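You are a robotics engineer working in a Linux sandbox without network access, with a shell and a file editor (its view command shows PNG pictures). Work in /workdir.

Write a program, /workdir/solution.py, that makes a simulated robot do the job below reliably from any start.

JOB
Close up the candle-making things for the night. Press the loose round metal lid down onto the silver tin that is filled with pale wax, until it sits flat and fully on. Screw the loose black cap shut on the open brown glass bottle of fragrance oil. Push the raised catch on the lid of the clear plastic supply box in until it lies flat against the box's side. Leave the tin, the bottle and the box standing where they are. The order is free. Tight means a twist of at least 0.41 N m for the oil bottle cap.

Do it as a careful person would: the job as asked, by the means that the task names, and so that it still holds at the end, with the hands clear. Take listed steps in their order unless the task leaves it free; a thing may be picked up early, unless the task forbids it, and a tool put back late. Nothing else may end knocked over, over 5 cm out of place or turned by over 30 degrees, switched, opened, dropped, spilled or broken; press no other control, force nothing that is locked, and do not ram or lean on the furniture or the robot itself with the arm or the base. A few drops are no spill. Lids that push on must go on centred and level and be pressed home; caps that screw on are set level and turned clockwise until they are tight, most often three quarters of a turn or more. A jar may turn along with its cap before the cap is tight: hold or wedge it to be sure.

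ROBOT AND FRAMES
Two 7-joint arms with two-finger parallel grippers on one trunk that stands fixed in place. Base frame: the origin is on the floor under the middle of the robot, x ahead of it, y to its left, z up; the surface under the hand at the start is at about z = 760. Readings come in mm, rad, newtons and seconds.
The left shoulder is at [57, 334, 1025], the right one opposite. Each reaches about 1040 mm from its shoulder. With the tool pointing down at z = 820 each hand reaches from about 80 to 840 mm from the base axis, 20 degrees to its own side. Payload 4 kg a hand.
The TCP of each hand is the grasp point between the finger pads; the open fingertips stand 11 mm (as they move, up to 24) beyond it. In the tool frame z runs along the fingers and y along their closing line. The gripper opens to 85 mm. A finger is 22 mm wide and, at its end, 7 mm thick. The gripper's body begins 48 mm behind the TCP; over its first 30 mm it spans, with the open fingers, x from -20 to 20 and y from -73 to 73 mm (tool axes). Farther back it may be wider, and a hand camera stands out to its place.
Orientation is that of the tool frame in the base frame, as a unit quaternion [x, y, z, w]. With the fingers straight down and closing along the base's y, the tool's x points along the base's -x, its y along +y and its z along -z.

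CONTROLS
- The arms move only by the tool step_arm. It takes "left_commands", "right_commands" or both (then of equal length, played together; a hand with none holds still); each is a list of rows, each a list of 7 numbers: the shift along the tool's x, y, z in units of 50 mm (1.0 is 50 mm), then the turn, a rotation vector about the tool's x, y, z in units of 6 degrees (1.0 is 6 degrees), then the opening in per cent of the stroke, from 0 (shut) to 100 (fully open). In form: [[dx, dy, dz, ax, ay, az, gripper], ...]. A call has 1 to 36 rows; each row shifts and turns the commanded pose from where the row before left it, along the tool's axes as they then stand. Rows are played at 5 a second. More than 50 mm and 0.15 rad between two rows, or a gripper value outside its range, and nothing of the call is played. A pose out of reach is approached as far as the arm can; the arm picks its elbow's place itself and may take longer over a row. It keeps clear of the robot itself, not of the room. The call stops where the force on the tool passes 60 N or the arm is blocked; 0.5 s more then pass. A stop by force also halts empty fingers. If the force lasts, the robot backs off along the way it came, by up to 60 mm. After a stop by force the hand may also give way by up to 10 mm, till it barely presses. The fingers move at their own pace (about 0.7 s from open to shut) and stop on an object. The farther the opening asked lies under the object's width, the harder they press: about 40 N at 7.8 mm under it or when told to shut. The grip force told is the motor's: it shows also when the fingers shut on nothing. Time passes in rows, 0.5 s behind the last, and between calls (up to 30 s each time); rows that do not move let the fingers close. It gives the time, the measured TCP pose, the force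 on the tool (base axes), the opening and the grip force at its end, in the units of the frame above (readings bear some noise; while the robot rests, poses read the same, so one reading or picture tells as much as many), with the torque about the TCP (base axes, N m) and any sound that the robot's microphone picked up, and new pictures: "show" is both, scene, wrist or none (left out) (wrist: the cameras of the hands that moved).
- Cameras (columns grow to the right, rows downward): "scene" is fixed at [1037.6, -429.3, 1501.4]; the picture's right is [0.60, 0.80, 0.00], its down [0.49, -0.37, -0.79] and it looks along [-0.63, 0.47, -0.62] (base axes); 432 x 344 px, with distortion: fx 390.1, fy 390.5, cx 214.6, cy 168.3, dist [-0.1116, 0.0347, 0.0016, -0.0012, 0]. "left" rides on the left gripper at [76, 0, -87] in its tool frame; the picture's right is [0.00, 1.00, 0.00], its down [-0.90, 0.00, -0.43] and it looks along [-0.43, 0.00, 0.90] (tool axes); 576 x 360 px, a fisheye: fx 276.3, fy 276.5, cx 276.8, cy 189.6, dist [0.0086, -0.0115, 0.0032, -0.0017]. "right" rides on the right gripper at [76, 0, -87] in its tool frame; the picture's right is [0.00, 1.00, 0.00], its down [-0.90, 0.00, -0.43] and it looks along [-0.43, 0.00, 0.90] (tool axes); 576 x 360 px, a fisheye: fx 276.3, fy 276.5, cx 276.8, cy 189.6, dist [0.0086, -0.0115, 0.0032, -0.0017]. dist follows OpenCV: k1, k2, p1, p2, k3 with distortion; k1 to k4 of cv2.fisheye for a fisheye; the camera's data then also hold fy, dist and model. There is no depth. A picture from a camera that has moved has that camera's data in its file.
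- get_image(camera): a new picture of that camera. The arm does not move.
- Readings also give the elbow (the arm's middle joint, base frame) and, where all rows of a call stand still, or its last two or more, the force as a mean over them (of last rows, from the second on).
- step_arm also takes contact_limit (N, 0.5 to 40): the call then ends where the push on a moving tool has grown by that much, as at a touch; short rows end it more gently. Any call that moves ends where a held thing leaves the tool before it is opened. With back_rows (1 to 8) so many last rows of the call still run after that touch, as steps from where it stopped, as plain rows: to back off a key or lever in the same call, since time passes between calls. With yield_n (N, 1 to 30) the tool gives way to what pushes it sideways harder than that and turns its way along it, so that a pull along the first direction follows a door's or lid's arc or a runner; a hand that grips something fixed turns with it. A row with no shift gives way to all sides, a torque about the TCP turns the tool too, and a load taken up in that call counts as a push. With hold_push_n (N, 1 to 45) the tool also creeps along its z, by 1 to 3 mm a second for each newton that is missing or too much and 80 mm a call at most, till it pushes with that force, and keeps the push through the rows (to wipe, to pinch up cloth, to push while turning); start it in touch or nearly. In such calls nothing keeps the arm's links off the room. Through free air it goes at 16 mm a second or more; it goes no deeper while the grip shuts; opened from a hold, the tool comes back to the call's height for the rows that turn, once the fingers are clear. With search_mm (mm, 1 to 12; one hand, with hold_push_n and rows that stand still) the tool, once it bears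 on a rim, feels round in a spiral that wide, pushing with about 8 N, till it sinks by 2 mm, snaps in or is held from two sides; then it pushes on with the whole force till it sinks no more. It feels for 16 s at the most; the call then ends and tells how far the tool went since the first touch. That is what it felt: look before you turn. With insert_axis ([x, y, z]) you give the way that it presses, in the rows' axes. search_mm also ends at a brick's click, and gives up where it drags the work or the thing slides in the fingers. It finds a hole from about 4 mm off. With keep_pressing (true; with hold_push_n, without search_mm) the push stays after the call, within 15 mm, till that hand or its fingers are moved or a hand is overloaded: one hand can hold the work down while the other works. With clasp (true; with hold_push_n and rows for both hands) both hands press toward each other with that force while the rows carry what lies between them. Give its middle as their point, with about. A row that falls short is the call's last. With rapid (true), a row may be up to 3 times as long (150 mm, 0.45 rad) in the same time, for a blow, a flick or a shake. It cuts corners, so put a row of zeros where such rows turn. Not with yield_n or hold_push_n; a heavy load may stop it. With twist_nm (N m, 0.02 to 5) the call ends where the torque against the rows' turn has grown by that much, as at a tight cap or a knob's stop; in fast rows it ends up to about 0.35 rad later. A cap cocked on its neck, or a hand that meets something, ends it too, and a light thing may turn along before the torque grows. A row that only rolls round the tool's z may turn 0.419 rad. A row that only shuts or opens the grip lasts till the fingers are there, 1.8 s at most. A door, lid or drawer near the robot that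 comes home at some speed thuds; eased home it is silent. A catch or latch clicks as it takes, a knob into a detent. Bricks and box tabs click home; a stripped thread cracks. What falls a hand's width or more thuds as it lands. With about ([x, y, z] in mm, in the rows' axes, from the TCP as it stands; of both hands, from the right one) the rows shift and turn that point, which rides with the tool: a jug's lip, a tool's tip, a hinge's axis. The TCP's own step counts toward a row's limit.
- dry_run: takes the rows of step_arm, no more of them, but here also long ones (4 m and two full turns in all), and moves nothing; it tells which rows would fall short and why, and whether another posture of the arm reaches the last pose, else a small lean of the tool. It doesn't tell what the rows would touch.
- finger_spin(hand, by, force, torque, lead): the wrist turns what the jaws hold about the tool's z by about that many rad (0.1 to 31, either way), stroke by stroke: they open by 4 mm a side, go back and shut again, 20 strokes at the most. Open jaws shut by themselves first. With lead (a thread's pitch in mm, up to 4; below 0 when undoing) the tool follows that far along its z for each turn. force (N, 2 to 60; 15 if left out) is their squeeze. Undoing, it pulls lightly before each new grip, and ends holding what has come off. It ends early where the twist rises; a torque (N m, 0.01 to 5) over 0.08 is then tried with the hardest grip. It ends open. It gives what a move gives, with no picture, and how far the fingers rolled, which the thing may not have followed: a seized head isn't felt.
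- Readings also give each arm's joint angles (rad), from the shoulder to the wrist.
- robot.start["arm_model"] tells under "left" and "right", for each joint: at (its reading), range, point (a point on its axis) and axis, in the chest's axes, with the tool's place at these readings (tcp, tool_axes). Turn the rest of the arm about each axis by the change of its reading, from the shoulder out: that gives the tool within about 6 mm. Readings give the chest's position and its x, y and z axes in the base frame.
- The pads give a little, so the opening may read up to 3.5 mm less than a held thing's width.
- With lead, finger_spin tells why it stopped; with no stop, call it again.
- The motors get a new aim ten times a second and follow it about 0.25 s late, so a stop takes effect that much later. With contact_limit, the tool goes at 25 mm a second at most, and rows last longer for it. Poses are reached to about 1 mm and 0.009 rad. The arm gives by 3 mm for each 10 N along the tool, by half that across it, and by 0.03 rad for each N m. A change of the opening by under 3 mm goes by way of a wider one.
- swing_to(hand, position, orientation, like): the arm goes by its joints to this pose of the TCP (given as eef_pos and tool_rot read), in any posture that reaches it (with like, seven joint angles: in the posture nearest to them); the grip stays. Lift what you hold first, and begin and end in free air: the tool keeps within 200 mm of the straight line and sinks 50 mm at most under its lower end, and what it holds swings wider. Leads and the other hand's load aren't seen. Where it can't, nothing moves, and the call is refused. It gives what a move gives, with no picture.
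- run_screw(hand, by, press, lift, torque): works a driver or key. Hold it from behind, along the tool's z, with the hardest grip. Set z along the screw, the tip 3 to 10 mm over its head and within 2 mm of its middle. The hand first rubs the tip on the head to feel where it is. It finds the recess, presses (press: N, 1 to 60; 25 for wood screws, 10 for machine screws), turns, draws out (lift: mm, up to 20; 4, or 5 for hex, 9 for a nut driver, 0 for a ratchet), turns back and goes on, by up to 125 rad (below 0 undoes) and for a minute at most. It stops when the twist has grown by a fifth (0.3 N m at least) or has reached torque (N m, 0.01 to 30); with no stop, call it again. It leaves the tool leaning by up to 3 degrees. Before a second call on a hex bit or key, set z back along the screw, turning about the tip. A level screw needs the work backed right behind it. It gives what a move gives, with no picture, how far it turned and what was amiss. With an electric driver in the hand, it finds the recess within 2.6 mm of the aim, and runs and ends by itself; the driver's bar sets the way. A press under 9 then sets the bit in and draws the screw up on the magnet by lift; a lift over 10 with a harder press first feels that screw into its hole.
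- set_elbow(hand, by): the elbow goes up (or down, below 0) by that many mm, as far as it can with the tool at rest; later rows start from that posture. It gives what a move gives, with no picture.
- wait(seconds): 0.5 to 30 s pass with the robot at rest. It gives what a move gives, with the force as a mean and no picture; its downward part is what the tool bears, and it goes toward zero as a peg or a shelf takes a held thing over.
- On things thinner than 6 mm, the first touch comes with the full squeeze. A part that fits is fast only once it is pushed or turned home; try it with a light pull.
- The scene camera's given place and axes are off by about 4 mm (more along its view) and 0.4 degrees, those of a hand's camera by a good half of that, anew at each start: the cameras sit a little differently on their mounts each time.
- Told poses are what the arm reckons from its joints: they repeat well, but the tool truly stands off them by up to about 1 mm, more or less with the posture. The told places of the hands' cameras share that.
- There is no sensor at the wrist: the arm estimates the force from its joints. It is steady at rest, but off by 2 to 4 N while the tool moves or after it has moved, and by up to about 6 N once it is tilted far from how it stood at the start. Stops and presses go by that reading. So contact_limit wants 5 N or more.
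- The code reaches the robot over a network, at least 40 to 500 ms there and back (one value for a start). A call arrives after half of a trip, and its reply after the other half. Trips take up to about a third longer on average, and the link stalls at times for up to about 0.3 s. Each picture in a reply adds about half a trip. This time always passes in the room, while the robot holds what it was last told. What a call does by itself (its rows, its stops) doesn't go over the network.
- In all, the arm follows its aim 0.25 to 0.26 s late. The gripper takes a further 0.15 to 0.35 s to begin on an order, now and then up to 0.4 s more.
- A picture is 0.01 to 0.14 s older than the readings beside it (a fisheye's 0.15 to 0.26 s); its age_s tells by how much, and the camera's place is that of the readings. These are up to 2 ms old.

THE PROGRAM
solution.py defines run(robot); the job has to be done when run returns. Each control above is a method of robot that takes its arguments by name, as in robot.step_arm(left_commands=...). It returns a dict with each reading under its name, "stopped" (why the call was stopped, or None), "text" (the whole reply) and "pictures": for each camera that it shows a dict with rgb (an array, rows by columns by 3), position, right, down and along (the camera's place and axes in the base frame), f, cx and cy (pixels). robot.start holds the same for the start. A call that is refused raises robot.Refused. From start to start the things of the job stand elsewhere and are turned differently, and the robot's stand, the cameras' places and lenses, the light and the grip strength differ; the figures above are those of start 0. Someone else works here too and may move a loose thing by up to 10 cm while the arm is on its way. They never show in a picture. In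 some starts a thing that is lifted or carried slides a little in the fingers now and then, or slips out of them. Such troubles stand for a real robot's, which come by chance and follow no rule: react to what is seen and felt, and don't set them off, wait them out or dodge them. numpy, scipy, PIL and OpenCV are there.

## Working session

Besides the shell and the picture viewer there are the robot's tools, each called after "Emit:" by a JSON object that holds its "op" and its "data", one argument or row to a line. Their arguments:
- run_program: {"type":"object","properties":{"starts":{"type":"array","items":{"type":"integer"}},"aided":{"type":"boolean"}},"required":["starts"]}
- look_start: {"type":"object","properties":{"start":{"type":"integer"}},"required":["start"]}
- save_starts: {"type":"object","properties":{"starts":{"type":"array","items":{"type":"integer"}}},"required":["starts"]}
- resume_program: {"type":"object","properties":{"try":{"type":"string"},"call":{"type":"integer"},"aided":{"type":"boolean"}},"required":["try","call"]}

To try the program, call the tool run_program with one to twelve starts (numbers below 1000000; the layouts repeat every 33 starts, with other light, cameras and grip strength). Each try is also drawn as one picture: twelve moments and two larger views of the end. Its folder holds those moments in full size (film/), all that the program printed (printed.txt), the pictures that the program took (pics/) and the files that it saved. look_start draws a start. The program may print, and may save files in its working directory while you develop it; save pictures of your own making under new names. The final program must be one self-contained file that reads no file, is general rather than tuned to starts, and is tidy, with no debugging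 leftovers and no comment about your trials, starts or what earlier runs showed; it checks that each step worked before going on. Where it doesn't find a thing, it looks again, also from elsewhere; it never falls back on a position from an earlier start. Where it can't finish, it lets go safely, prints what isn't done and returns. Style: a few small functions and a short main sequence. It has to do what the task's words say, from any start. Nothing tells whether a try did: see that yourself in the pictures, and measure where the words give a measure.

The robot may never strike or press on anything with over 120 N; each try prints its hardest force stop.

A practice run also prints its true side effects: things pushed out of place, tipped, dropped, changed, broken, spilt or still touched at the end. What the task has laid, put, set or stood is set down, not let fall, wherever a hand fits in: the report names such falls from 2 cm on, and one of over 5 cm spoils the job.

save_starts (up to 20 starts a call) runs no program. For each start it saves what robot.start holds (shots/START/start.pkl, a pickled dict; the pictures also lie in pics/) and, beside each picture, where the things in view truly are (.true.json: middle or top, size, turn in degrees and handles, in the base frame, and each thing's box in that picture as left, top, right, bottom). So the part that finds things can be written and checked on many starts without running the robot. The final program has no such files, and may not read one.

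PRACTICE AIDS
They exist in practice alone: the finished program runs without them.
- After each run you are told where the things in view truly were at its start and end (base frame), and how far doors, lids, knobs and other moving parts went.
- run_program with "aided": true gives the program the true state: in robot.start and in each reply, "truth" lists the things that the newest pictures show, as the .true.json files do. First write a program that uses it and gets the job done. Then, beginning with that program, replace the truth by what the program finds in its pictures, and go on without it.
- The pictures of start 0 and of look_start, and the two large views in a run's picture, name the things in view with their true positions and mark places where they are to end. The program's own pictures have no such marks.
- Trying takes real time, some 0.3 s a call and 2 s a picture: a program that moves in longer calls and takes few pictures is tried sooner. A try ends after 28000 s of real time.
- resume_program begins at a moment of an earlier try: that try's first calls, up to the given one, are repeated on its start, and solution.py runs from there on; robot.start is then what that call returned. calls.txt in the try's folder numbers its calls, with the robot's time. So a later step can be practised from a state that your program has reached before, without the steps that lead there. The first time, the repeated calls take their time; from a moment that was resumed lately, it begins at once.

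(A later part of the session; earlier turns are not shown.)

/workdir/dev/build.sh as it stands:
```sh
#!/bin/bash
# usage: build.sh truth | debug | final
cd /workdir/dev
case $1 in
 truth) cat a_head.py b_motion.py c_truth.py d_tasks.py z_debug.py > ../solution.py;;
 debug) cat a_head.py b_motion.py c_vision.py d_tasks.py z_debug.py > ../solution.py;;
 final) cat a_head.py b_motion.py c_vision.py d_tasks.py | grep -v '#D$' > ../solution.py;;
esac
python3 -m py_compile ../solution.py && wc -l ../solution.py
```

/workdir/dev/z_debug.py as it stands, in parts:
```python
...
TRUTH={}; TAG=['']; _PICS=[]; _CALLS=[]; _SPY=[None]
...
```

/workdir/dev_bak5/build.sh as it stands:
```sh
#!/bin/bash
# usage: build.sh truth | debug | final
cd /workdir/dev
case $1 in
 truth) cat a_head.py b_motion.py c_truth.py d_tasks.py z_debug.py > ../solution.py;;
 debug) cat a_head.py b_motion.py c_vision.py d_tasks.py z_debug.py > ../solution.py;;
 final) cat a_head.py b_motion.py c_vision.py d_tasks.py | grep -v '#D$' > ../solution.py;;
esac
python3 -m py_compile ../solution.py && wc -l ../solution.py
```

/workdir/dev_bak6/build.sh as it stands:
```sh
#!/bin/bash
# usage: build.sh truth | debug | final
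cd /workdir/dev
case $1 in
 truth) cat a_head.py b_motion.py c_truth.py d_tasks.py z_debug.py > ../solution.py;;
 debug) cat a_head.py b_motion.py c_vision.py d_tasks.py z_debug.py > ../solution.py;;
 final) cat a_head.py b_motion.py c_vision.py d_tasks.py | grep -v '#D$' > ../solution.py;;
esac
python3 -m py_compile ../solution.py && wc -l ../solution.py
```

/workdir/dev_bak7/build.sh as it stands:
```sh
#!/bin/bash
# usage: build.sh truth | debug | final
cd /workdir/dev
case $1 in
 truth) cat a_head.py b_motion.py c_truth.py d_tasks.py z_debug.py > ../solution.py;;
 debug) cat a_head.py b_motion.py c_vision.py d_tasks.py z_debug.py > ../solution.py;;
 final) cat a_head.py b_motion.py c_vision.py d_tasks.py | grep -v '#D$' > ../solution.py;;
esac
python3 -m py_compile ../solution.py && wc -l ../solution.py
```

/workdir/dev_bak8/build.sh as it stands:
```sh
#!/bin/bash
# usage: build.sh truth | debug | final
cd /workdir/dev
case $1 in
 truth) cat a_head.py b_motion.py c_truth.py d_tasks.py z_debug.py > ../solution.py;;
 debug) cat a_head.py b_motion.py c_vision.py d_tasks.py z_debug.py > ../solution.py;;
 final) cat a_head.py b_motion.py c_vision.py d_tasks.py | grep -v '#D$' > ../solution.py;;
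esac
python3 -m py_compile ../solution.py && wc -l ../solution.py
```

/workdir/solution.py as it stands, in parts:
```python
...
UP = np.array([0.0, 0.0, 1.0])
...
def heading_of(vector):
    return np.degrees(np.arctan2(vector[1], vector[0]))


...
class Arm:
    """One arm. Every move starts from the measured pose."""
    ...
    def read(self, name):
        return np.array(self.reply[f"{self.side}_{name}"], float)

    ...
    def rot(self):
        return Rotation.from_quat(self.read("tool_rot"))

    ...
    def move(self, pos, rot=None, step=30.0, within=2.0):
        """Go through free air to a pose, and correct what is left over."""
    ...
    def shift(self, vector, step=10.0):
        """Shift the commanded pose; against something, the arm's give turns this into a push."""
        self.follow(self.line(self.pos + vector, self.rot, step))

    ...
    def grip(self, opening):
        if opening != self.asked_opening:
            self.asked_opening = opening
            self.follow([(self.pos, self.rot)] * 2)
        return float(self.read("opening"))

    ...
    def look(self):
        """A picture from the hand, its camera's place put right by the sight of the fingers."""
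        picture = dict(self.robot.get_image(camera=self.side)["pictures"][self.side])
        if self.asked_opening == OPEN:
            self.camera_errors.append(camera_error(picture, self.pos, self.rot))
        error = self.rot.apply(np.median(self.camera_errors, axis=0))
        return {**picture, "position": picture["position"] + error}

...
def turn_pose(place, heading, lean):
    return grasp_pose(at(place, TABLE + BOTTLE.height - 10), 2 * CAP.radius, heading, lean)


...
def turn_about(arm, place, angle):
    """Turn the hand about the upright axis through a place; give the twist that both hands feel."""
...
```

```bash
cd /workdir; bash dev/build.sh debug; cat >> solution.py <<'EOF'

def _run(robot):
    arms=[Arm(robot,'left'),Arm(robot,'right')]; arms[0].partner=arms[1]; arms[1].partner=arms[0]
    _print([(a.pos,a.read('opening'),a.read('grasp_force'),a.read('torque')) for a in arms])
    t=min(arms,key=lambda a:a.rot.apply(UP)[2]); t.asked_opening=44.; t.camera_errors=[np.zeros(3)]
    def show():
        t.look(); c,b=TRUTH['oil bottle cap'],TRUTH['fragrance oil bottle']; return f"cap {c['yaw']} z{c['centre'][2]} bottle {b['yaw']}"
    _print(show()); place=np.array(TRUTH['oil bottle cap']['centre'][:2]); lean=np.degrees(np.arccos(-t.rot.apply(UP)[2])); h=heading_of(t.rot.apply(UP)); _print(h,lean)
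    pose=turn_pose(place,h,lean); t.move(*pose)
    turn_about(t,place,24); base=[turn_about(t,place,-4) for _ in range(6)]; turn_about(t,place,24); t.move(*turn_pose(place,h+24,lean))
    t.grip(0.); _print(t.read('grasp_force')); t.shift(-6*UP)
    _print(np.round(base,2))
    for _ in range(10): _print(round(turn_about(t,place,-2.4)-np.median(base),2), show())
    t.shift(6*UP); t.grip(44.); _print(show())
EOF
```

```text
1283 ../solution.py
```

Emit:
{"op": "resume_program", "data": {
  "try": "069_start234",
  "call": 248,
  "aided": true
}}

```text
start 234: the program ran to its end; ended at 392 s after 37 calls; force stops 0; side effects: scent bottle is still touched; picture: runs/070_start234/film.png
truly, at the start (base frame, mm): lavender tin candle middle [712.0, 35.0, 782.0], turned 123.0 degrees; fragrance oil bottle middle [588.0, -75.0, 800.0], turned -108.0 degrees; supply box catch middle [598.0, -220.0, 813.0], turned to 80.0 degrees (shut 0.0, open 80.0); dye bottle cap middle [639.0, -289.0, 805.0], turned -176.0 degrees; dye bottle middle [638.0, -272.0, 805.0], turned -176.0 degrees; dye bottle cap middle [637.0, -217.0, 805.0], turned -178.0 degrees; supply box lid middle [669.0, -220.0, 829.0], turned to -0.0 degrees (shut 0.0, open 115.0); dye bottle middle [637.0, -200.0, 805.0], turned -178.0 degrees; dye bottle cap middle [630.0, -294.0, 774.0], turned 3.0 degrees; dye bottle middle [629.0, -277.0, 774.0], turned 3.0 degrees; dye bottle cap middle [627.0, -233.0, 774.0], turned -178.0 degrees; long tealight wick middle [672.0, -260.0, 810.0], turned -90.0 degrees; dye bottle middle [627.0, -216.0, 774.0], turned -178.0 degrees; lift-out tray middle [670.0, -220.0, 804.0], turned -90.0 degrees; dye bottle cap middle [657.0, -298.0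, 774.0], turned 2.0 degrees; dye bottle middle [657.0, -281.0, 774.0], turned 2.0 degrees
truly, at the end (base frame, mm): lavender tin candle middle [722.0, 31.0, 782.0], turned 123.0 degrees; fragrance oil bottle middle [585.0, -72.0, 800.0], turned -123.0 degrees; supply box catch middle [598.0, -220.0, 813.0], turned to 80.0 degrees (shut 0.0, open 80.0); oil bottle cap middle [585.0, -72.0, 837.0], turned -112.0 degrees; long tealight wick middle [638.0, -148.0, 810.0], turned -90.0 degrees; dye bottle middle [637.0, -155.0, 774.0], turned 172.0 degrees; dye bottle cap middle [634.0, -172.0, 774.0], turned 172.0 degrees; beeswax lump middle [675.0, -151.0, 774.0], turned -90.0 degrees; dye bottle middle [637.0, -200.0, 805.0], turned -178.0 degrees; dye bottle middle [679.0, -181.0, 805.0], turned 12.0 degrees; dye bottle middle [627.0, -216.0, 774.0], turned -178.0 degrees; dye bottle cap middle [637.0, -217.0, 805.0], turned -178.0 degrees; dye bottle cap middle [682.0, -198.0, 805.0], turned 12.0 degrees; supply box lid middle [669.0, -220.0, 829.0], turned to -0.0 degrees (shut 0.0, open 115.0); tin lid middle [722.0, 31.0, 800.0], turned -87.0 degrees; dye bottle middle [660.0, -224.0, 774.0], turned 5.0 degrees
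truly, parts that move: supply box catch turns from 0 (shut) to 80 (open) degrees: 80 at the start, 80 to 80 on the way, 80 at the end; supply box lid turns from 0 (shut) to 115 (open) degrees: -0 at the start, -0 to -0 on the way, -0 at the end
[(array([579.4, -65. , 807.3]), array(37.4), array(26.9), array([-0.42, -0.18, -0.94])), (array([587. , -77.7, 857. ]), array(64.4), array(0.), array([ 0.  , -0.08, -0.24]))]
cap -106.0 z837.0 bottle -122.0
68.89652344804624 15.649682647338144
33.2
[0.38 0.38 0.4  0.39 0.32 0.34]
0.34 cap -108.0 z837.0 bottle -123.0
0.58 cap -110.0 z837.0 bottle -124.0
0.62 cap -112.0 z837.0 bottle -124.0
0.61 cap -114.0 z837.0 bottle -124.0
0.61 cap -114.0 z837.0 bottle -124.0
0.43 cap -114.0 z837.0 bottle -124.0
0.35 cap -113.0 z837.0 bottle -124.0
0.32 cap -113.0 z837.0 bottle -124.0
0.52 cap -114.0 z837.0 bottle -124.0
0.31 cap -113.0 z837.0 bottle -124.0
cap -112.0 z837.0 bottle -123.0
```

```bash
cd /workdir; bash dev/build.sh final; cmp solution.py dev/final_v3.py && echo same
```

```text
1180 ../solution.py
same
```

Emit:
{"op": "run_program", "data": {
  "starts": [235,236,237,238,239,240,241,242,243,244,246,247]
}}

```text
start 235: the program ran to its end; ended at 530 s after 345 calls; force stops 0; side effects: none; picture: runs/071_start235/film.png
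truly, at the start (base frame, mm): lavender tin candle middle [738.0, 269.0, 782.0], turned -99.0 degrees; fragrance oil bottle middle [744.0, -38.0, 800.0], turned 177.0 degrees; supply box catch middle [648.0, -220.0, 813.0], turned to 80.0 degrees (shut 0.0, open 80.0); tin lid middle [630.0, 200.0, 766.0], turned -90.0 degrees; oil bottle cap middle [630.0, 30.0, 766.0], turned -90.0 degrees; dye bottle middle [687.0, -200.0, 805.0], turned -178.0 degrees; dye bottle cap middle [687.0, -217.0, 805.0], turned -178.0 degrees; long tealight wick middle [688.0, -148.0, 810.0], turned -90.0 degrees; supply box lid middle [719.0, -220.0, 829.0], turned to -0.0 degrees (shut 0.0, open 115.0); dye bottle middle [688.0, -272.0, 805.0], turned -176.0 degrees; dye bottle middle [677.0, -216.0, 774.0], turned -178.0 degrees; dye bottle cap middle [689.0, -289.0, 805.0], turned -176.0 degrees; dye bottle cap middle [684.0, -172.0, 774.0], turned 172.0 degrees; dye bottle cap middle [677.0, -233.0, 774.0], turned -178.0 degrees; dye bottle middle [687.0, -155.0, 774.0], turned 172.0 degrees; dye bottle middle [729.0, -181.0, 805.0], turned 12.0 degrees
truly, at the end (base frame, mm): lavender tin candle middle [745.0, 269.0, 782.0], turned -99.0 degrees; fragrance oil bottle middle [743.0, -35.0, 800.0], turned 166.0 degrees; supply box catch middle [657.0, -221.0, 804.0], turned to -0.0 degrees (shut 0.0, open 80.0); dye bottle cap middle [693.0, -289.0, 805.0], turned -176.0 degrees; dye bottle middle [692.0, -272.0, 805.0], turned -176.0 degrees; dye bottle cap middle [691.0, -217.0, 805.0], turned -177.0 degrees; dye bottle cap middle [684.0, -294.0, 774.0], turned 4.0 degrees; dye bottle middle [683.0, -277.0, 774.0], turned 4.0 degrees; supply box lid middle [722.0, -220.0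, 829.0], turned to -0.0 degrees (shut 0.0, open 115.0); dye bottle middle [690.0, -200.0, 805.0], turned -177.0 degrees; dye bottle cap middle [681.0, -234.0, 774.0], turned -177.0 degrees; long tealight wick middle [726.0, -260.0, 810.0], turned -89.0 degrees; dye bottle middle [680.0, -216.0, 774.0], turned -177.0 degrees; dye bottle cap middle [712.0, -298.0, 774.0], turned 3.0 degrees; dye bottle middle [711.0, -281.0, 774.0], turned 3.0 degrees; lift-out tray middle [723.0, -220.0, 804.0], turned -89.0 degrees
truly, parts that move: supply box catch turns from 0 (shut) to 80 (open) degrees: 80 at the start, -0 to 80 on the way, -0 at the end; supply box lid turns from 0 (shut) to 115 (open) degrees: -0 at the start, -0 to -0 on the way, -0 at the end
Trouble with pressing the lid on the tin: the tin lid has slipped in the fingers
Done with screwing the cap on the bottle: it resists with 0.61 N m
Done with pushing in the box's catch: it lies flat
Done with pressing the lid on the tin: all round it stands -0.0 to 0.2 mm over its seat

start 236: the program ran to its end; ended at 659 s after 417 calls; force stops 0; side effects: none; picture: runs/071_start236/film.png
truly, at the start (base frame, mm): lavender tin candle middle [795.0, 51.0, 782.0], turned 179.0 degrees; fragrance oil bottle middle [603.0, -76.0, 800.0], turned 66.0 degrees; supply box catch middle [648.0, -220.0, 813.0], turned to 80.0 degrees (shut 0.0, open 80.0); tin lid middle [630.0, 200.0, 766.0], turned -90.0 degrees; oil bottle cap middle [630.0, 30.0, 766.0], turned -90.0 degrees; tabbed wick middle [836.0, 146.0, 790.0], turned -90.0 degrees; dye bottle middle [687.0, -199.0, 805.0], turned -178.0 degrees; dye bottle cap middle [687.0, -217.0, 805.0], turned -178.0 degrees; tabbed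 wick middle [845.0, 212.0, 790.0], turned -90.0 degrees; long tealight wick middle [688.0, -148.0, 810.0], turned -90.0 degrees; supply box lid middle [719.0, -220.0, 829.0], turned to -0.0 degrees (shut 0.0, open 115.0); dye bottle middle [688.0, -271.0, 805.0], turned -176.0 degrees; dye bottle cap middle [689.0, -289.0, 805.0], turned -176.0 degrees; dye bottle middle [677.0, -215.0, 774.0], turned -178.0 degrees; dye bottle cap middle [677.0, -233.0, 774.0], turned -178.0 degrees; dye bottle cap middle [684.0, -172.0, 774.0], turned 172.0 degrees
truly, at the end (base frame, mm): lavender tin candle middle [866.0, 57.0, 782.0], turned 180.0 degrees; fragrance oil bottle middle [602.0, -77.0, 800.0], turned 49.0 degrees; supply box catch middle [658.0, -222.0, 804.0], turned to -0.0 degrees (shut 0.0, open 80.0); dye bottle cap middle [694.0, -289.0, 805.0], turned -175.0 degrees; dye bottle middle [693.0, -272.0, 805.0], turned -175.0 degrees; dye bottle cap middle [691.0, -218.0, 805.0], turned -176.0 degrees; dye bottle cap middle [685.0, -295.0, 774.0], turned 5.0 degrees; dye bottle middle [684.0, -278.0, 774.0], turned 5.0 degrees; supply box lid middle [723.0, -220.0, 829.0], turned to -0.0 degrees (shut 0.0, open 115.0); oil bottle cap middle [602.0, -77.0, 837.0], turned -116.0 degrees; dye bottle middle [690.0, -200.0, 805.0], turned -176.0 degrees; dye bottle cap middle [681.0, -234.0, 774.0], turned -176.0 degrees; long tealight wick middle [727.0, -260.0, 810.0], turned -89.0 degrees; dye bottle middle [680.0, -217.0, 774.0], turned -176.0 degrees; dye bottle cap middle [713.0, -298.0, 774.0], turned 3.0 degrees; dye bottle middle [712.0, -281.0, 774.0], turned 3.0 degrees
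truly, parts that move: supply box catch turns from 0 (shut) to 80 (open) degrees: 80 at the start, -0 to 80 on the way, -0 at the end; supply box lid turns from 0 (shut) to 115 (open) degrees: -0 at the start, -0 to -0 on the way, -0 at the end
Trouble with pressing the lid on the tin: the left hand was stopped: stopped in row 7 (left hand): the held thing left the tool; the commanded pose is now the measured one
Done with screwing the cap on the bottle: it resists with 0.69 N m
Done with pushing in the box's catch: it lies flat
Done with pressing the lid on the tin: all round it stands -0.4 to -0.1 mm over its seat

start 237: the program ran to its end; ended at 470 s after 293 calls; force stops 0; side effects: none; picture: runs/071_start237/film.png
truly, at the start (base frame, mm): lavender tin candle middle [715.0, 51.0, 782.0], turned 103.0 degrees; fragrance oil bottle middle [635.0, -55.0, 800.0], turned -162.0 degrees; supply box catch middle [598.0, -270.0, 813.0], turned to 80.0 degrees (shut 0.0, open 80.0); tin lid middle [580.0, 150.0, 766.0], turned -90.0 degrees; oil bottle cap middle [580.0, -20.0, 766.0], turned -90.0 degrees; dye bottle middle [637.0, -250.0, 805.0], turned -178.0 degrees; dye bottle cap middle [637.0, -267.0, 805.0], turned -178.0 degrees; long tealight wick middle [638.0, -198.0, 810.0], turned -90.0 degrees; supply box lid middle [669.0, -270.0, 829.0], turned to -0.0 degrees (shut 0.0, open 115.0); dye bottle middle [638.0, -322.0, 805.0], turned -176.0 degrees; dye bottle cap middle [639.0, -339.0, 805.0], turned -176.0 degrees; dye bottle middle [627.0, -266.0, 774.0], turned -178.0 degrees; dye bottle cap middle [634.0, -222.0, 774.0], turned 172.0 degrees; dye bottle cap middle [627.0, -283.0, 774.0], turned -178.0 degrees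; dye bottle middle [637.0, -205.0, 774.0], turned 172.0 degrees; dye bottle middle [679.0, -231.0, 805.0], turned 12.0 degrees
truly, at the end (base frame, mm): lavender tin candle middle [724.0, 47.0, 782.0], turned 104.0 degrees; fragrance oil bottle middle [636.0, -53.0, 800.0], turned -160.0 degrees; supply box catch middle [608.0, -272.0, 804.0], turned to -0.0 degrees (shut 0.0, open 80.0); dye bottle middle [642.0, -323.0, 805.0], turned -176.0 degrees; dye bottle cap middle [643.0, -340.0, 805.0], turned -176.0 degrees; dye bottle cap middle [641.0, -268.0, 805.0], turned -177.0 degrees; supply box lid middle [673.0, -271.0, 829.0], turned to -0.0 degrees (shut 0.0, open 115.0); dye bottle middle [640.0, -251.0, 805.0], turned -177.0 degrees; dye bottle middle [634.0, -328.0, 774.0], turned 4.0 degrees; dye bottle cap middle [631.0, -284.0, 774.0], turned -177.0 degrees; dye bottle cap middle [635.0, -345.0, 774.0], turned 4.0 degrees; long tealight wick middle [676.0, -311.0, 810.0], turned -89.0 degrees; dye bottle middle [631.0, -267.0, 774.0], turned -177.0 degrees; long tealight wick middle [641.0, -200.0, 810.0], turned -89.0 degrees; lift-out tray middle [674.0, -271.0, 804.0], turned -89.0 degrees; dye bottle cap middle [686.0, -249.0, 805.0], turned 12.0 degrees
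truly, parts that move: supply box catch turns from 0 (shut) to 80 (open) degrees: 80 at the start, -0 to 80 on the way, -0 at the end; supply box lid turns from 0 (shut) to 115 (open) degrees: -0 at the start, -0 to -0 on the way, -0 at the end
Done with pressing the lid on the tin: all round it stands -0.1 to 0.2 mm over its seat
Done with screwing the cap on the bottle: it resists with 0.65 N m
Done with pushing in the box's catch: it lies flat

start 238: the program ran to its end; ended at 593 s after 422 calls; force stops 0; side effects: none; picture: runs/071_start238/film.png
truly, at the start (base frame, mm): lavender tin candle middle [783.0, 149.0, 782.0], turned -172.0 degrees; fragrance oil bottle middle [782.0, 15.0, 800.0], turned -152.0 degrees; supply box catch middle [698.0, -220.0, 813.0], turned to 80.0 degrees (shut 0.0, open 80.0); dye bottle middle [738.0, -272.0, 805.0], turned -176.0 degrees; tin lid middle [680.0, 200.0, 766.0], turned -90.0 degrees; dye bottle cap middle [737.0, -217.0, 805.0], turned -178.0 degrees; dye bottle cap middle [739.0, -289.0, 805.0], turned -176.0 degrees; dye bottle middle [737.0, -200.0, 805.0], turned -178.0 degrees; supply box lid middle [769.0, -220.0, 829.0], turned to -0.0 degrees (shut 0.0, open 115.0); dye bottle cap middle [727.0, -233.0, 774.0], turned -178.0 degrees; dye bottle middle [727.0, -216.0, 774.0], turned -178.0 degrees; dye bottle middle [729.0, -277.0, 774.0], turned 3.0 degrees; long tealight wick middle [738.0, -148.0, 810.0], turned -90.0 degrees; dye bottle cap middle [730.0, -294.0, 774.0], turned 3.0 degrees; dye bottle cap middle [734.0, -172.0, 774.0], turned 172.0 degrees; long tealight wick middle [772.0, -260.0, 810.0], turned -90.0 degrees
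truly, at the end (base frame, mm): lavender tin candle middle [796.0, 145.0, 782.0], turned -173.0 degrees; fragrance oil bottle middle [783.0, 16.0, 800.0], turned -155.0 degrees; supply box catch middle [707.0, -221.0, 804.0], turned to -0.0 degrees (shut 0.0, open 80.0); dye bottle cap middle [743.0, -290.0, 805.0], turned -176.0 degrees; dye bottle middle [742.0, -272.0, 805.0], turned -176.0 degrees; dye bottle cap middle [741.0, -218.0, 805.0], turned -177.0 degrees; dye bottle cap middle [734.0, -295.0, 774.0], turned 4.0 degrees; dye bottle middle [733.0, -278.0, 774.0], turned 4.0 degrees; dye bottle middle [740.0, -201.0, 805.0], turned -177.0 degrees; supply box lid middle [772.0, -221.0, 829.0], turned to -0.0 degrees (shut 0.0, open 115.0); dye bottle cap middle [731.0, -234.0, 774.0], turned -177.0 degrees; dye bottle middle [730.0, -217.0, 774.0], turned -177.0 degrees; long tealight wick middle [776.0, -261.0, 810.0], turned -89.0 degrees; dye bottle cap middle [761.0, -298.0, 774.0], turned 3.0 degrees; dye bottle middle [761.0, -281.0, 774.0], turned 3.0 degrees; long tealight wick middle [740.0, -149.0, 810.0], turned -89.0 degrees
truly, parts that move: supply box catch turns from 0 (shut) to 80 (open) degrees: 80 at the start, -0 to 80 on the way, -0 at the end; supply box lid turns from 0 (shut) to 115 (open) degrees: -0 at the start, -0 to -0 on the way, -0 at the end
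Trouble with pressing the lid on the tin: the tin lid has slipped in the fingers
Done with screwing the cap on the bottle: it resists with 0.53 N m
Done with pushing in the box's catch: it lies flat
Done with pressing the lid on the tin: all round it stands -0.2 to -0.0 mm over its seat

start 239: the program ran to its end; ended at 760 s after 409 calls; force stops 0; side effects: none; picture: runs/071_start239/film.png
truly, at the start (base frame, mm): lavender tin candle middle [727.0, 262.0, 782.0], turned 25.0 degrees; fragrance oil bottle middle [599.0, -60.0, 800.0], turned -80.0 degrees; supply box catch middle [648.0, -220.0, 813.0], turned to 80.0 degrees (shut 0.0, open 80.0); tin lid middle [630.0, 200.0, 766.0], turned -90.0 degrees; oil bottle cap middle [630.0, 30.0, 766.0], turned -90.0 degrees; dye bottle cap middle [687.0, -217.0, 805.0], turned -178.0 degrees; dye bottle middle [687.0, -200.0, 805.0], turned -178.0 degrees; dye bottle middle [688.0, -272.0, 805.0], turned -176.0 degrees; dye bottle cap middle [689.0, -289.0, 805.0], turned -176.0 degrees; supply box lid middle [719.0, -220.0, 829.0], turned to -0.0 degrees (shut 0.0, open 115.0); long tealight wick middle [688.0, -148.0, 810.0], turned -90.0 degrees; dye bottle middle [677.0, -216.0, 774.0], turned -178.0 degrees; dye bottle cap middle [677.0, -233.0, 774.0], turned -178.0 degrees; dye bottle middle [679.0, -277.0, 774.0], turned 3.0 degrees; dye bottle cap middle [680.0, -294.0, 774.0], turned 3.0 degrees; dye bottle cap middle [684.0, -172.0, 774.0], turned 172.0 degrees
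truly, at the end (base frame, mm): lavender tin candle middle [735.0, 260.0, 782.0], turned 27.0 degrees; fragrance oil bottle middle [598.0, -60.0, 800.0], turned -95.0 degrees; supply box catch middle [658.0, -221.0, 804.0], turned to -0.0 degrees (shut 0.0, open 80.0); dye bottle cap middle [693.0, -290.0, 805.0], turned -176.0 degrees; dye bottle middle [692.0, -273.0, 805.0], turned -176.0 degrees; dye bottle cap middle [691.0, -218.0, 805.0], turned -178.0 degrees; dye bottle cap middle [684.0, -295.0, 774.0], turned 3.0 degrees; dye bottle middle [683.0, -278.0, 774.0], turned 3.0 degrees; supply box lid middle [723.0, -221.0, 829.0], turned to -0.0 degrees (shut 0.0, open 115.0); dye bottle middle [690.0, -201.0, 805.0], turned -178.0 degrees; dye bottle cap middle [681.0, -234.0, 774.0], turned -178.0 degrees; long tealight wick middle [726.0, -261.0, 810.0], turned -90.0 degrees; dye bottle middle [680.0, -217.0, 774.0], turned -178.0 degrees; oil bottle cap middle [598.0, -60.0, 837.0], turned -105.0 degrees; dye bottle cap middle [711.0, -299.0, 774.0], turned 2.0 degrees; tin lid middle [735.0, 260.0, 800.0], turned -93.0 degrees
truly, parts that move: supply box catch turns from 0 (shut) to 80 (open) degrees: 80 at the start, -0 to 80 on the way, -0 at the end; supply box lid turns from 0 (shut) to 115 (open) degrees: -0 at the start, -0 to -0 on the way, -0 at the end
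Trouble with pressing the lid on the tin: the tin lid has slipped in the fingers
Done with screwing the cap on the bottle: it resists with 0.68 N m
Done with pushing in the box's catch: it lies flat
Trouble with pressing the lid on the tin: the tin lid has slipped in the fingers
Done with pressing the lid on the tin: all round it stands -0.1 to 0.1 mm over its seat

start 240: the program ran to its end; ended at 659 s after 441 calls; force stops 0; side effects: none; picture: runs/071_start240/film.png
truly, at the start (base frame, mm): lavender tin candle middle [795.0, 134.0, 782.0], turned -63.0 degrees; fragrance oil bottle middle [731.0, -13.0, 800.0], turned -53.0 degrees; supply box catch middle [698.0, -170.0, 813.0], turned to 80.0 degrees (shut 0.0, open 80.0); dye bottle cap middle [739.0, -239.0, 805.0], turned -176.0 degrees; dye bottle middle [738.0, -222.0, 805.0], turned -176.0 degrees; dye bottle cap middle [737.0, -167.0, 805.0], turned -178.0 degrees; dye bottle middle [737.0, -150.0, 805.0], turned -178.0 degrees; dye bottle cap middle [730.0, -244.0, 774.0], turned 3.0 degrees; dye bottle middle [729.0, -227.0, 774.0], turned 3.0 degrees; supply box lid middle [769.0, -170.0, 829.0], turned to -0.0 degrees (shut 0.0, open 115.0); dye bottle cap middle [727.0, -183.0, 774.0], turned -178.0 degrees; dye bottle middle [727.0, -166.0, 774.0], turned -178.0 degrees; long tealight wick middle [772.0, -210.0, 810.0], turned -90.0 degrees; dye bottle cap middle [757.0, -248.0, 774.0], turned 2.0 degrees; long tealight wick middle [738.0, -98.0, 810.0], turned -90.0 degrees; dye bottle middle [757.0, -231.0, 774.0], turned 2.0 degrees
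truly, at the end (base frame, mm): lavender tin candle middle [739.0, 77.0, 782.0], turned -59.0 degrees; fragrance oil bottle middle [730.0, -13.0, 800.0], turned -51.0 degrees; supply box catch middle [707.0, -171.0, 804.0], turned to -0.0 degrees (shut 0.0, open 80.0); dye bottle cap middle [743.0, -240.0, 805.0], turned -176.0 degrees; dye bottle middle [742.0, -222.0, 805.0], turned -176.0 degrees; dye bottle cap middle [735.0, -245.0, 774.0], turned 4.0 degrees; dye bottle middle [733.0, -228.0, 774.0], turned 4.0 degrees; dye bottle cap middle [741.0, -168.0, 805.0], turned -177.0 degrees; dye bottle cap middle [731.0, -184.0, 774.0], turned -177.0 degrees; supply box lid middle [773.0, -171.0, 829.0], turned to -0.0 degrees (shut 0.0, open 115.0); dye bottle middle [740.0, -151.0, 805.0], turned -177.0 degrees; dye bottle cap middle [762.0, -248.0, 774.0], turned 3.0 degrees; long tealight wick middle [776.0, -211.0, 810.0], turned -89.0 degrees; dye bottle middle [761.0, -231.0, 774.0], turned 3.0 degrees; dye bottle middle [730.0, -167.0, 774.0], turned -177.0 degrees; lift-out tray middle [773.0, -171.0, 804.0], turned -89.0 degrees
truly, parts that move: supply box catch turns from 0 (shut) to 80 (open) degrees: 80 at the start, -0 to 80 on the way, -0 at the end; supply box lid turns from 0 (shut) to 115 (open) degrees: -0 at the start, -0 to -0 on the way, -0 at the end
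Trouble with pressing the lid on the tin: the left hand was stopped: stopped in row 3 (left hand): the held thing left the tool; the commanded pose is now the measured one
Done with screwing the cap on the bottle: it resists with 0.65 N m
Done with pushing in the box's catch: it lies flat
Trouble with pressing the lid on the tin: no clear way to reach the tin lid
Trouble with pressing the lid on the tin: no clear way to reach the tin lid
Trouble with pressing the lid on the tin: no clear way to reach the tin lid
Trouble with pressing the lid on the tin: no clear way to reach the tin lid
Trouble with pressing the lid on the tin: no clear way to reach the tin lid
Trouble with pressing the lid on the tin: no clear way to reach the tin lid
Trouble with pressing the lid on the tin: no clear way to reach the tin lid
Trouble with pressing the lid on the tin: no clear way to reach the tin lid
Trouble with pressing the lid on the tin: no clear way to reach the tin lid
Not done: pressing the lid on the tin

start 241: the program ran to its end; ended at 640 s after 415 calls; force stops 0; side effects: none; picture: runs/071_start241/film.png
truly, at the start (base frame, mm): lavender tin candle middle [828.0, 285.0, 782.0], turned -20.0 degrees; fragrance oil bottle middle [819.0, 156.0, 800.0], turned -49.0 degrees; supply box catch middle [698.0, -220.0, 813.0], turned to 80.0 degrees (shut 0.0, open 80.0); dye bottle middle [737.0, -200.0, 805.0], turned -178.0 degrees; dye bottle cap middle [737.0, -217.0, 805.0], turned -178.0 degrees; long tealight wick middle [738.0, -148.0, 810.0], turned -90.0 degrees; supply box lid middle [769.0, -220.0, 829.0], turned to -0.0 degrees (shut 0.0, open 115.0); dye bottle middle [738.0, -272.0, 805.0], turned -176.0 degrees; dye bottle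 middle [727.0, -216.0, 774.0], turned -178.0 degrees; dye bottle cap middle [734.0, -172.0, 774.0], turned 172.0 degrees; dye bottle cap middle [739.0, -289.0, 805.0], turned -176.0 degrees; dye bottle middle [737.0, -155.0, 774.0], turned 172.0 degrees; dye bottle middle [779.0, -181.0, 805.0], turned 12.0 degrees; dye bottle middle [729.0, -277.0, 774.0], turned 3.0 degrees; dye bottle cap middle [782.0, -198.0, 805.0], turned 12.0 degrees; lift-out tray middle [770.0, -220.0, 804.0], turned -90.0 degrees
truly, at the end (base frame, mm): lavender tin candle middle [835.0, 271.0, 782.0], turned -19.0 degrees; fragrance oil bottle middle [820.0, 158.0, 800.0], turned -58.0 degrees; supply box catch middle [708.0, -222.0, 804.0], turned to -0.0 degrees (shut 0.0, open 80.0); dye bottle cap middle [743.0, -290.0, 805.0], turned -175.0 degrees; dye bottle middle [742.0, -273.0, 805.0], turned -175.0 degrees; dye bottle cap middle [741.0, -218.0, 805.0], turned -177.0 degrees; dye bottle cap middle [735.0, -295.0, 774.0], turned 4.0 degrees; dye bottle middle [734.0, -278.0, 774.0], turned 4.0 degrees; dye bottle middle [740.0, -201.0, 805.0], turned -177.0 degrees; dye bottle cap middle [731.0, -234.0, 774.0], turned -177.0 degrees; supply box lid middle [773.0, -221.0, 829.0], turned to -0.0 degrees (shut 0.0, open 115.0); dye bottle middle [730.0, -217.0, 774.0], turned -177.0 degrees; long tealight wick middle [776.0, -261.0, 810.0], turned -89.0 degrees; dye bottle cap middle [762.0, -299.0, 774.0], turned 3.0 degrees; long tealight wick middle [741.0, -149.0, 810.0], turned -89.0 degrees; lift-out tray middle [774.0, -221.0, 804.0], turned -89.0 degrees
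truly, parts that move: supply box catch turns from 0 (shut) to 80 (open) degrees: 80 at the start, -0 to 80 on the way, -0 at the end; supply box lid turns from 0 (shut) to 115 (open) degrees: -0 at the start, -0 to -0 on the way, -0 at the end
Trouble with pressing the lid on the tin: the lid lay tilted at the tin
Done with screwing the cap on the bottle: it resists with 0.60 N m
Done with pushing in the box's catch: it lies flat
Done with pressing the lid on the tin: all round it stands -0.5 to -0.1 mm over its seat

start 242: the program ran to its end; ended at 450 s after 296 calls; force stops 0; side effects: none; picture: runs/071_start242/film.png
truly, at the start (base frame, mm): lavender tin candle middle [765.0, 158.0, 782.0], turned -174.0 degrees; fragrance oil bottle middle [718.0, -91.0, 800.0], turned 162.0 degrees; supply box catch middle [698.0, -270.0, 813.0], turned to 80.0 degrees (shut 0.0, open 80.0); dye bottle middle [738.0, -322.0, 805.0], turned -176.0 degrees; dye bottle cap middle [737.0, -267.0, 805.0], turned -178.0 degrees; dye bottle cap middle [739.0, -339.0, 805.0], turned -176.0 degrees; dye bottle middle [737.0, -250.0, 805.0], turned -178.0 degrees; supply box lid middle [769.0, -270.0, 829.0], turned to -0.0 degrees (shut 0.0, open 115.0); long tealight wick middle [738.0, -198.0, 810.0], turned -90.0 degrees; dye bottle cap middle [727.0, -283.0, 774.0], turned -178.0 degrees; dye bottle middle [727.0, -266.0, 774.0], turned -178.0 degrees; dye bottle middle [729.0, -327.0, 774.0], turned 3.0 degrees; dye bottle cap middle [730.0, -344.0, 774.0], turned 3.0 degrees; dye bottle cap middle [734.0, -222.0, 774.0], turned 172.0 degrees; long tealight wick middle [772.0, -310.0, 810.0], turned -90.0 degrees; lift-out tray middle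 [770.0, -270.0, 804.0], turned -90.0 degrees
truly, at the end (base frame, mm): lavender tin candle middle [773.0, 156.0, 782.0], turned -175.0 degrees; fragrance oil bottle middle [720.0, -90.0, 800.0], turned 163.0 degrees; supply box catch middle [708.0, -272.0, 804.0], turned to -0.0 degrees (shut 0.0, open 80.0); dye bottle middle [743.0, -323.0, 805.0], turned -175.0 degrees; dye bottle cap middle [744.0, -340.0, 805.0], turned -175.0 degrees; dye bottle cap middle [741.0, -268.0, 805.0], turned -177.0 degrees; dye bottle middle [740.0, -251.0, 805.0], turned -177.0 degrees; supply box lid middle [773.0, -270.0, 829.0], turned to -0.0 degrees (shut 0.0, open 115.0); dye bottle middle [734.0, -328.0, 774.0], turned 4.0 degrees; dye bottle cap middle [732.0, -284.0, 774.0], turned -177.0 degrees; dye bottle cap middle [736.0, -345.0, 774.0], turned 4.0 degrees; dye bottle middle [731.0, -267.0, 774.0], turned -177.0 degrees; long tealight wick middle [740.0, -199.0, 810.0], turned -89.0 degrees; long tealight wick middle [777.0, -310.0, 810.0], turned -89.0 degrees; dye bottle cap middle [737.0, -224.0, 774.0], turned 173.0 degrees; lift-out tray middle [774.0, -270.0, 804.0], turned -89.0 degrees
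truly, parts that move: supply box catch turns from 0 (shut) to 80 (open) degrees: 80 at the start, -0 to 80 on the way, -0 at the end; supply box lid turns from 0 (shut) to 115 (open) degrees: -0 at the start, -0 to -0 on the way, -0 at the end
Done with pressing the lid on the tin: all round it stands 0.3 to 0.4 mm over its seat
Done with screwing the cap on the bottle: it resists with 0.66 N m
Done with pushing in the box's catch: it lies flat

start 243: the program ran to its end; ended at 498 s after 282 calls; force stops 0; side effects: none; picture: runs/071_start243/film.png
truly, at the start (base frame, mm): lavender tin candle middle [728.0, 180.0, 782.0], turned -177.0 degrees; fragrance oil bottle middle [621.0, -7.0, 800.0], turned 53.0 degrees; supply box catch middle [598.0, -170.0, 813.0], turned to 80.0 degrees (shut 0.0, open 80.0); tin lid middle [580.0, 250.0, 766.0], turned -90.0 degrees; dye bottle middle [638.0, -221.0, 805.0], turned -176.0 degrees; dye bottle cap middle [639.0, -239.0, 805.0], turned -176.0 degrees; dye bottle cap middle [637.0, -167.0, 805.0], turned -178.0 degrees; supply box lid middle [669.0, -170.0, 829.0], turned to -0.0 degrees (shut 0.0, open 115.0); dye bottle middle [637.0, -149.0, 805.0], turned -178.0 degrees; oil bottle cap middle [580.0, 80.0, 766.0], turned -90.0 degrees; long tealight wick middle [638.0, -98.0, 810.0], turned -90.0 degrees; dye bottle middle [629.0, -226.0, 774.0], turned 3.0 degrees; dye bottle cap middle [630.0, -244.0, 774.0], turned 3.0 degrees; dye bottle middle [627.0, -165.0, 774.0], turned -178.0 degrees; long tealight wick middle [672.0, -210.0, 810.0], turned -90.0 degrees; lift-out tray middle [670.0, -170.0, 804.0], turned -90.0 degrees
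truly, at the end (base frame, mm): lavender tin candle middle [733.0, 178.0, 782.0], turned -176.0 degrees; fragrance oil bottle middle [623.0, -7.0, 800.0], turned 53.0 degrees; supply box catch middle [610.0, -173.0, 804.0], turned to -0.0 degrees (shut 0.0, open 80.0); dye bottle cap middle [646.0, -240.0, 805.0], turned -175.0 degrees; dye bottle middle [645.0, -223.0, 805.0], turned -175.0 degrees; dye bottle cap middle [637.0, -246.0, 774.0], turned 4.0 degrees; dye bottle middle [636.0, -229.0, 774.0], turned 4.0 degrees; supply box lid middle [675.0, -171.0, 829.0], turned to -0.0 degrees (shut 0.0, open 115.0); dye bottle cap middle [643.0, -169.0, 805.0], turned -177.0 degrees; long tealight wick middle [678.0, -211.0, 810.0], turned -89.0 degrees; dye bottle cap middle [665.0, -249.0, 774.0], turned 3.0 degrees; dye bottle middle [642.0, -151.0, 805.0], turned -177.0 degrees; dye bottle cap middle [634.0, -185.0, 774.0], turned -177.0 degrees; dye bottle middle [664.0, -232.0, 774.0], turned 3.0 degrees; long tealight wick middle [707.0, -233.0, 810.0], turned -89.0 degrees; dye bottle middle [633.0, -168.0, 774.0], turned -177.0 degrees
truly, parts that move: supply box catch turns from 0 (shut) to 80 (open) degrees: 80 at the start, -0 to 80 on the way, -0 at the end; supply box lid turns from 0 (shut) to 115 (open) degrees: -0 at the start, -0 to -0 on the way, -0 at the end
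Done with pressing the lid on the tin: all round it stands -0.3 to -0.0 mm over its seat
Done with screwing the cap on the bottle: it resists with 0.63 N m
Done with pushing in the box's catch: it lies flat

start 244: the program ran to its end; ended at 455 s after 305 calls; force stops 0; side effects: none; picture: runs/071_start244/film.png
truly, at the start (base frame, mm): lavender tin candle middle [721.0, 278.0, 782.0], turned 91.0 degrees; fragrance oil bottle middle [640.0, 91.0, 800.0], turned 127.0 degrees; supply box catch middle [648.0, -220.0, 813.0], turned to 80.0 degrees (shut 0.0, open 80.0); tin lid middle [630.0, 200.0, 766.0], turned -90.0 degrees; dye bottle middle [687.0, -200.0, 805.0], turned -178.0 degrees; dye bottle cap middle [687.0, -217.0, 805.0], turned -178.0 degrees; long tealight wick middle [688.0, -148.0, 810.0], turned -90.0 degrees; supply box lid middle [719.0, -220.0, 829.0], turned to -0.0 degrees (shut 0.0, open 115.0); dye bottle middle [688.0, -272.0, 805.0], turned -176.0 degrees; dye bottle cap middle [689.0, -289.0, 805.0], turned -176.0 degrees; dye bottle middle [677.0, -216.0, 774.0], turned -178.0 degrees; dye bottle cap middle [684.0, -172.0, 774.0], turned 172.0 degrees; dye bottle middle [687.0, -155.0, 774.0], turned 172.0 degrees; dye bottle middle [729.0, -181.0, 805.0], turned 12.0 degrees; dye bottle middle [679.0, -277.0, 774.0], turned 3.0 degrees; dye bottle cap middle [732.0, -198.0, 805.0], turned 12.0 degrees
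truly, at the end (base frame, mm): lavender tin candle middle [757.0, 188.0, 782.0], turned 89.0 degrees; fragrance oil bottle middle [641.0, 92.0, 800.0], turned 128.0 degrees; supply box catch middle [657.0, -222.0, 804.0], turned to -0.0 degrees (shut 0.0, open 80.0); dye bottle cap middle [693.0, -290.0, 805.0], turned -176.0 degrees; dye bottle middle [691.0, -273.0, 805.0], turned -176.0 degrees; dye bottle cap middle [690.0, -218.0, 805.0], turned -178.0 degrees; dye bottle cap middle [684.0, -295.0, 774.0], turned 4.0 degrees; dye bottle middle [683.0, -278.0, 774.0], turned 4.0 degrees; supply box lid middle [722.0, -221.0, 829.0], turned to -0.0 degrees (shut 0.0, open 115.0); dye bottle middle [690.0, -201.0, 805.0], turned -178.0 degrees; dye bottle cap middle [681.0, -234.0, 774.0], turned -178.0 degrees; oil bottle cap middle [641.0, 92.0, 837.0], turned -105.0 degrees; long tealight wick middle [725.0, -261.0, 810.0], turned -89.0 degrees; dye bottle middle [680.0, -217.0, 774.0], turned -178.0 degrees; dye bottle cap middle [711.0, -299.0, 774.0], turned 3.0 degrees; lift-out tray middle [723.0, -221.0, 804.0], turned -89.0 degrees
truly, parts that move: supply box catch turns from 0 (shut) to 80 (open) degrees: 80 at the start, -0 to 80 on the way, -0 at the end; supply box lid turns from 0 (shut) to 115 (open) degrees: -0 at the start, -0 to -0 on the way, -0 at the end
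Done with pressing the lid on the tin: all round it stands -1.2 to -0.8 mm over its seat
Done with screwing the cap on the bottle: it resists with 0.65 N m
Done with pushing in the box's catch: it lies flat

start 246: the program ran to its end; ended at 446 s after 295 calls; force stops 0; side effects: none; picture: runs/071_start246/film.png
truly, at the start (base frame, mm): lavender tin candle middle [724.0, 134.0, 782.0], turned -177.0 degrees; fragrance oil bottle middle [693.0, 45.0, 800.0], turned 167.0 degrees; supply box catch middle [648.0, -270.0, 813.0], turned to 80.0 degrees (shut 0.0, open 80.0); dye bottle middle [687.0, -250.0, 805.0], turned -178.0 degrees; dye bottle cap middle [687.0, -267.0, 805.0], turned -178.0 degrees; supply box lid middle [719.0, -270.0, 829.0], turned to -0.0 degrees (shut 0.0, open 115.0); long tealight wick middle [688.0, -198.0, 810.0], turned -90.0 degrees; dye bottle middle [688.0, -322.0, 805.0], turned -176.0 degrees; dye bottle cap middle [689.0, -339.0, 805.0], turned -176.0 degrees; dye bottle middle [677.0, -266.0, 774.0], turned -178.0 degrees; dye bottle cap middle [677.0, -283.0, 774.0], turned -178.0 degrees; dye bottle cap middle [684.0, -222.0, 774.0], turned 172.0 degrees; dye bottle middle [729.0, -231.0, 805.0], turned 12.0 degrees; dye bottle middle [687.0, -205.0, 774.0], turned 172.0 degrees; dye bottle middle [679.0, -327.0, 774.0], turned 3.0 degrees; dye bottle cap middle [732.0, -248.0, 805.0], turned 12.0 degrees
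truly, at the end (base frame, mm): lavender tin candle middle [730.0, 130.0, 782.0], turned -175.0 degrees; fragrance oil bottle middle [691.0, 44.0, 800.0], turned 159.0 degrees; supply box catch middle [657.0, -271.0, 804.0], turned to -0.0 degrees (shut 0.0, open 80.0); dye bottle middle [692.0, -322.0, 805.0], turned -175.0 degrees; dye bottle cap middle [693.0, -339.0, 805.0], turned -175.0 degrees; dye bottle cap middle [691.0, -268.0, 805.0], turned -177.0 degrees; dye bottle middle [690.0, -250.0, 805.0], turned -177.0 degrees; supply box lid middle [723.0, -270.0, 829.0], turned to -0.0 degrees (shut 0.0, open 115.0); dye bottle middle [683.0, -327.0, 774.0], turned 4.0 degrees; dye bottle cap middle [681.0, -284.0, 774.0], turned -177.0 degrees; dye bottle cap middle [684.0, -345.0, 774.0], turned 4.0 degrees; dye bottle middle [680.0, -267.0, 774.0], turned -177.0 degrees; long tealight wick middle [690.0, -199.0, 810.0], turned -89.0 degrees; long tealight wick middle [726.0, -310.0, 810.0], turned -89.0 degrees; lift-out tray middle [724.0, -270.0, 804.0], turned -89.0 degrees; dye bottle cap middle [687.0, -223.0, 774.0], turned 173.0 degrees
truly, parts that move: supply box catch turns from 0 (shut) to 80 (open) degrees: 80 at the start, -0 to 80 on the way, -0 at the end; supply box lid turns from 0 (shut) to 115 (open) degrees: -0 at the start, -0 to -0 on the way, -0 at the end
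Done with pressing the lid on the tin: all round it stands 0.2 to 0.5 mm over its seat
Done with screwing the cap on the bottle: it resists with 0.61 N m
Done with pushing in the box's catch: it lies flat

start 247: the program ran to its end; ended at 558 s after 368 calls; force stops 0; side effects: none; picture: runs/071_start247/film.png
truly, at the start (base frame, mm): lavender tin candle middle [688.0, 236.0, 782.0], turned -177.0 degrees; fragrance oil bottle middle [834.0, -122.0, 800.0], turned 16.0 degrees; supply box catch middle [698.0, -270.0, 813.0], turned to 80.0 degrees (shut 0.0, open 80.0)
truly, at the end (base frame, mm): lavender tin candle middle [647.0, 253.0, 782.0], turned -179.0 degrees; fragrance oil bottle middle [836.0, -120.0, 800.0], turned 19.0 degrees; supply box catch middle [707.0, -272.0, 804.0], turned to -0.0 degrees (shut 0.0, open 80.0); tin lid middle [647.0, 253.0, 800.0], turned -58.0 degrees; dye bottle middle [742.0, -322.0, 805.0], turned -175.0 degrees; dye bottle cap middle [744.0, -339.0, 805.0], turned -175.0 degrees; dye bottle cap middle [740.0, -267.0, 805.0], turned -176.0 degrees; dye bottle middle [739.0, -250.0, 805.0], turned -176.0 degrees; supply box lid middle [773.0, -270.0, 829.0], turned to -0.0 degrees (shut 0.0, open 115.0); dye bottle middle [734.0, -327.0, 774.0], turned 5.0 degrees; dye bottle cap middle [735.0, -344.0, 774.0], turned 5.0 degrees; dye bottle middle [730.0, -266.0, 774.0], turned -176.0 degrees; long tealight wick middle [739.0, -199.0, 810.0], turned -88.0 degrees; long tealight wick middle [776.0, -310.0, 810.0], turned -88.0 degrees; dye bottle cap middle [736.0, -223.0, 774.0], turned 174.0 degrees; lift-out tray middle [773.0, -270.0, 804.0], turned -88.0 degrees
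truly, parts that move: supply box catch turns from 0 (shut) to 80 (open) degrees: 80 at the start, -0 to 80 on the way, -0 at the end; supply box lid turns from 0 (shut) to 115 (open) degrees: -0 at the start, -0 to -0 on the way, -0 at the end
Trouble with pressing the lid on the tin: the tin is not where it seemed to be
Done with screwing the cap on the bottle: it resists with 0.63 N m
Done with pushing in the box's catch: it lies flat
Done with pressing the lid on the tin: all round it stands 0.1 to 0.2 mm over its seat
```

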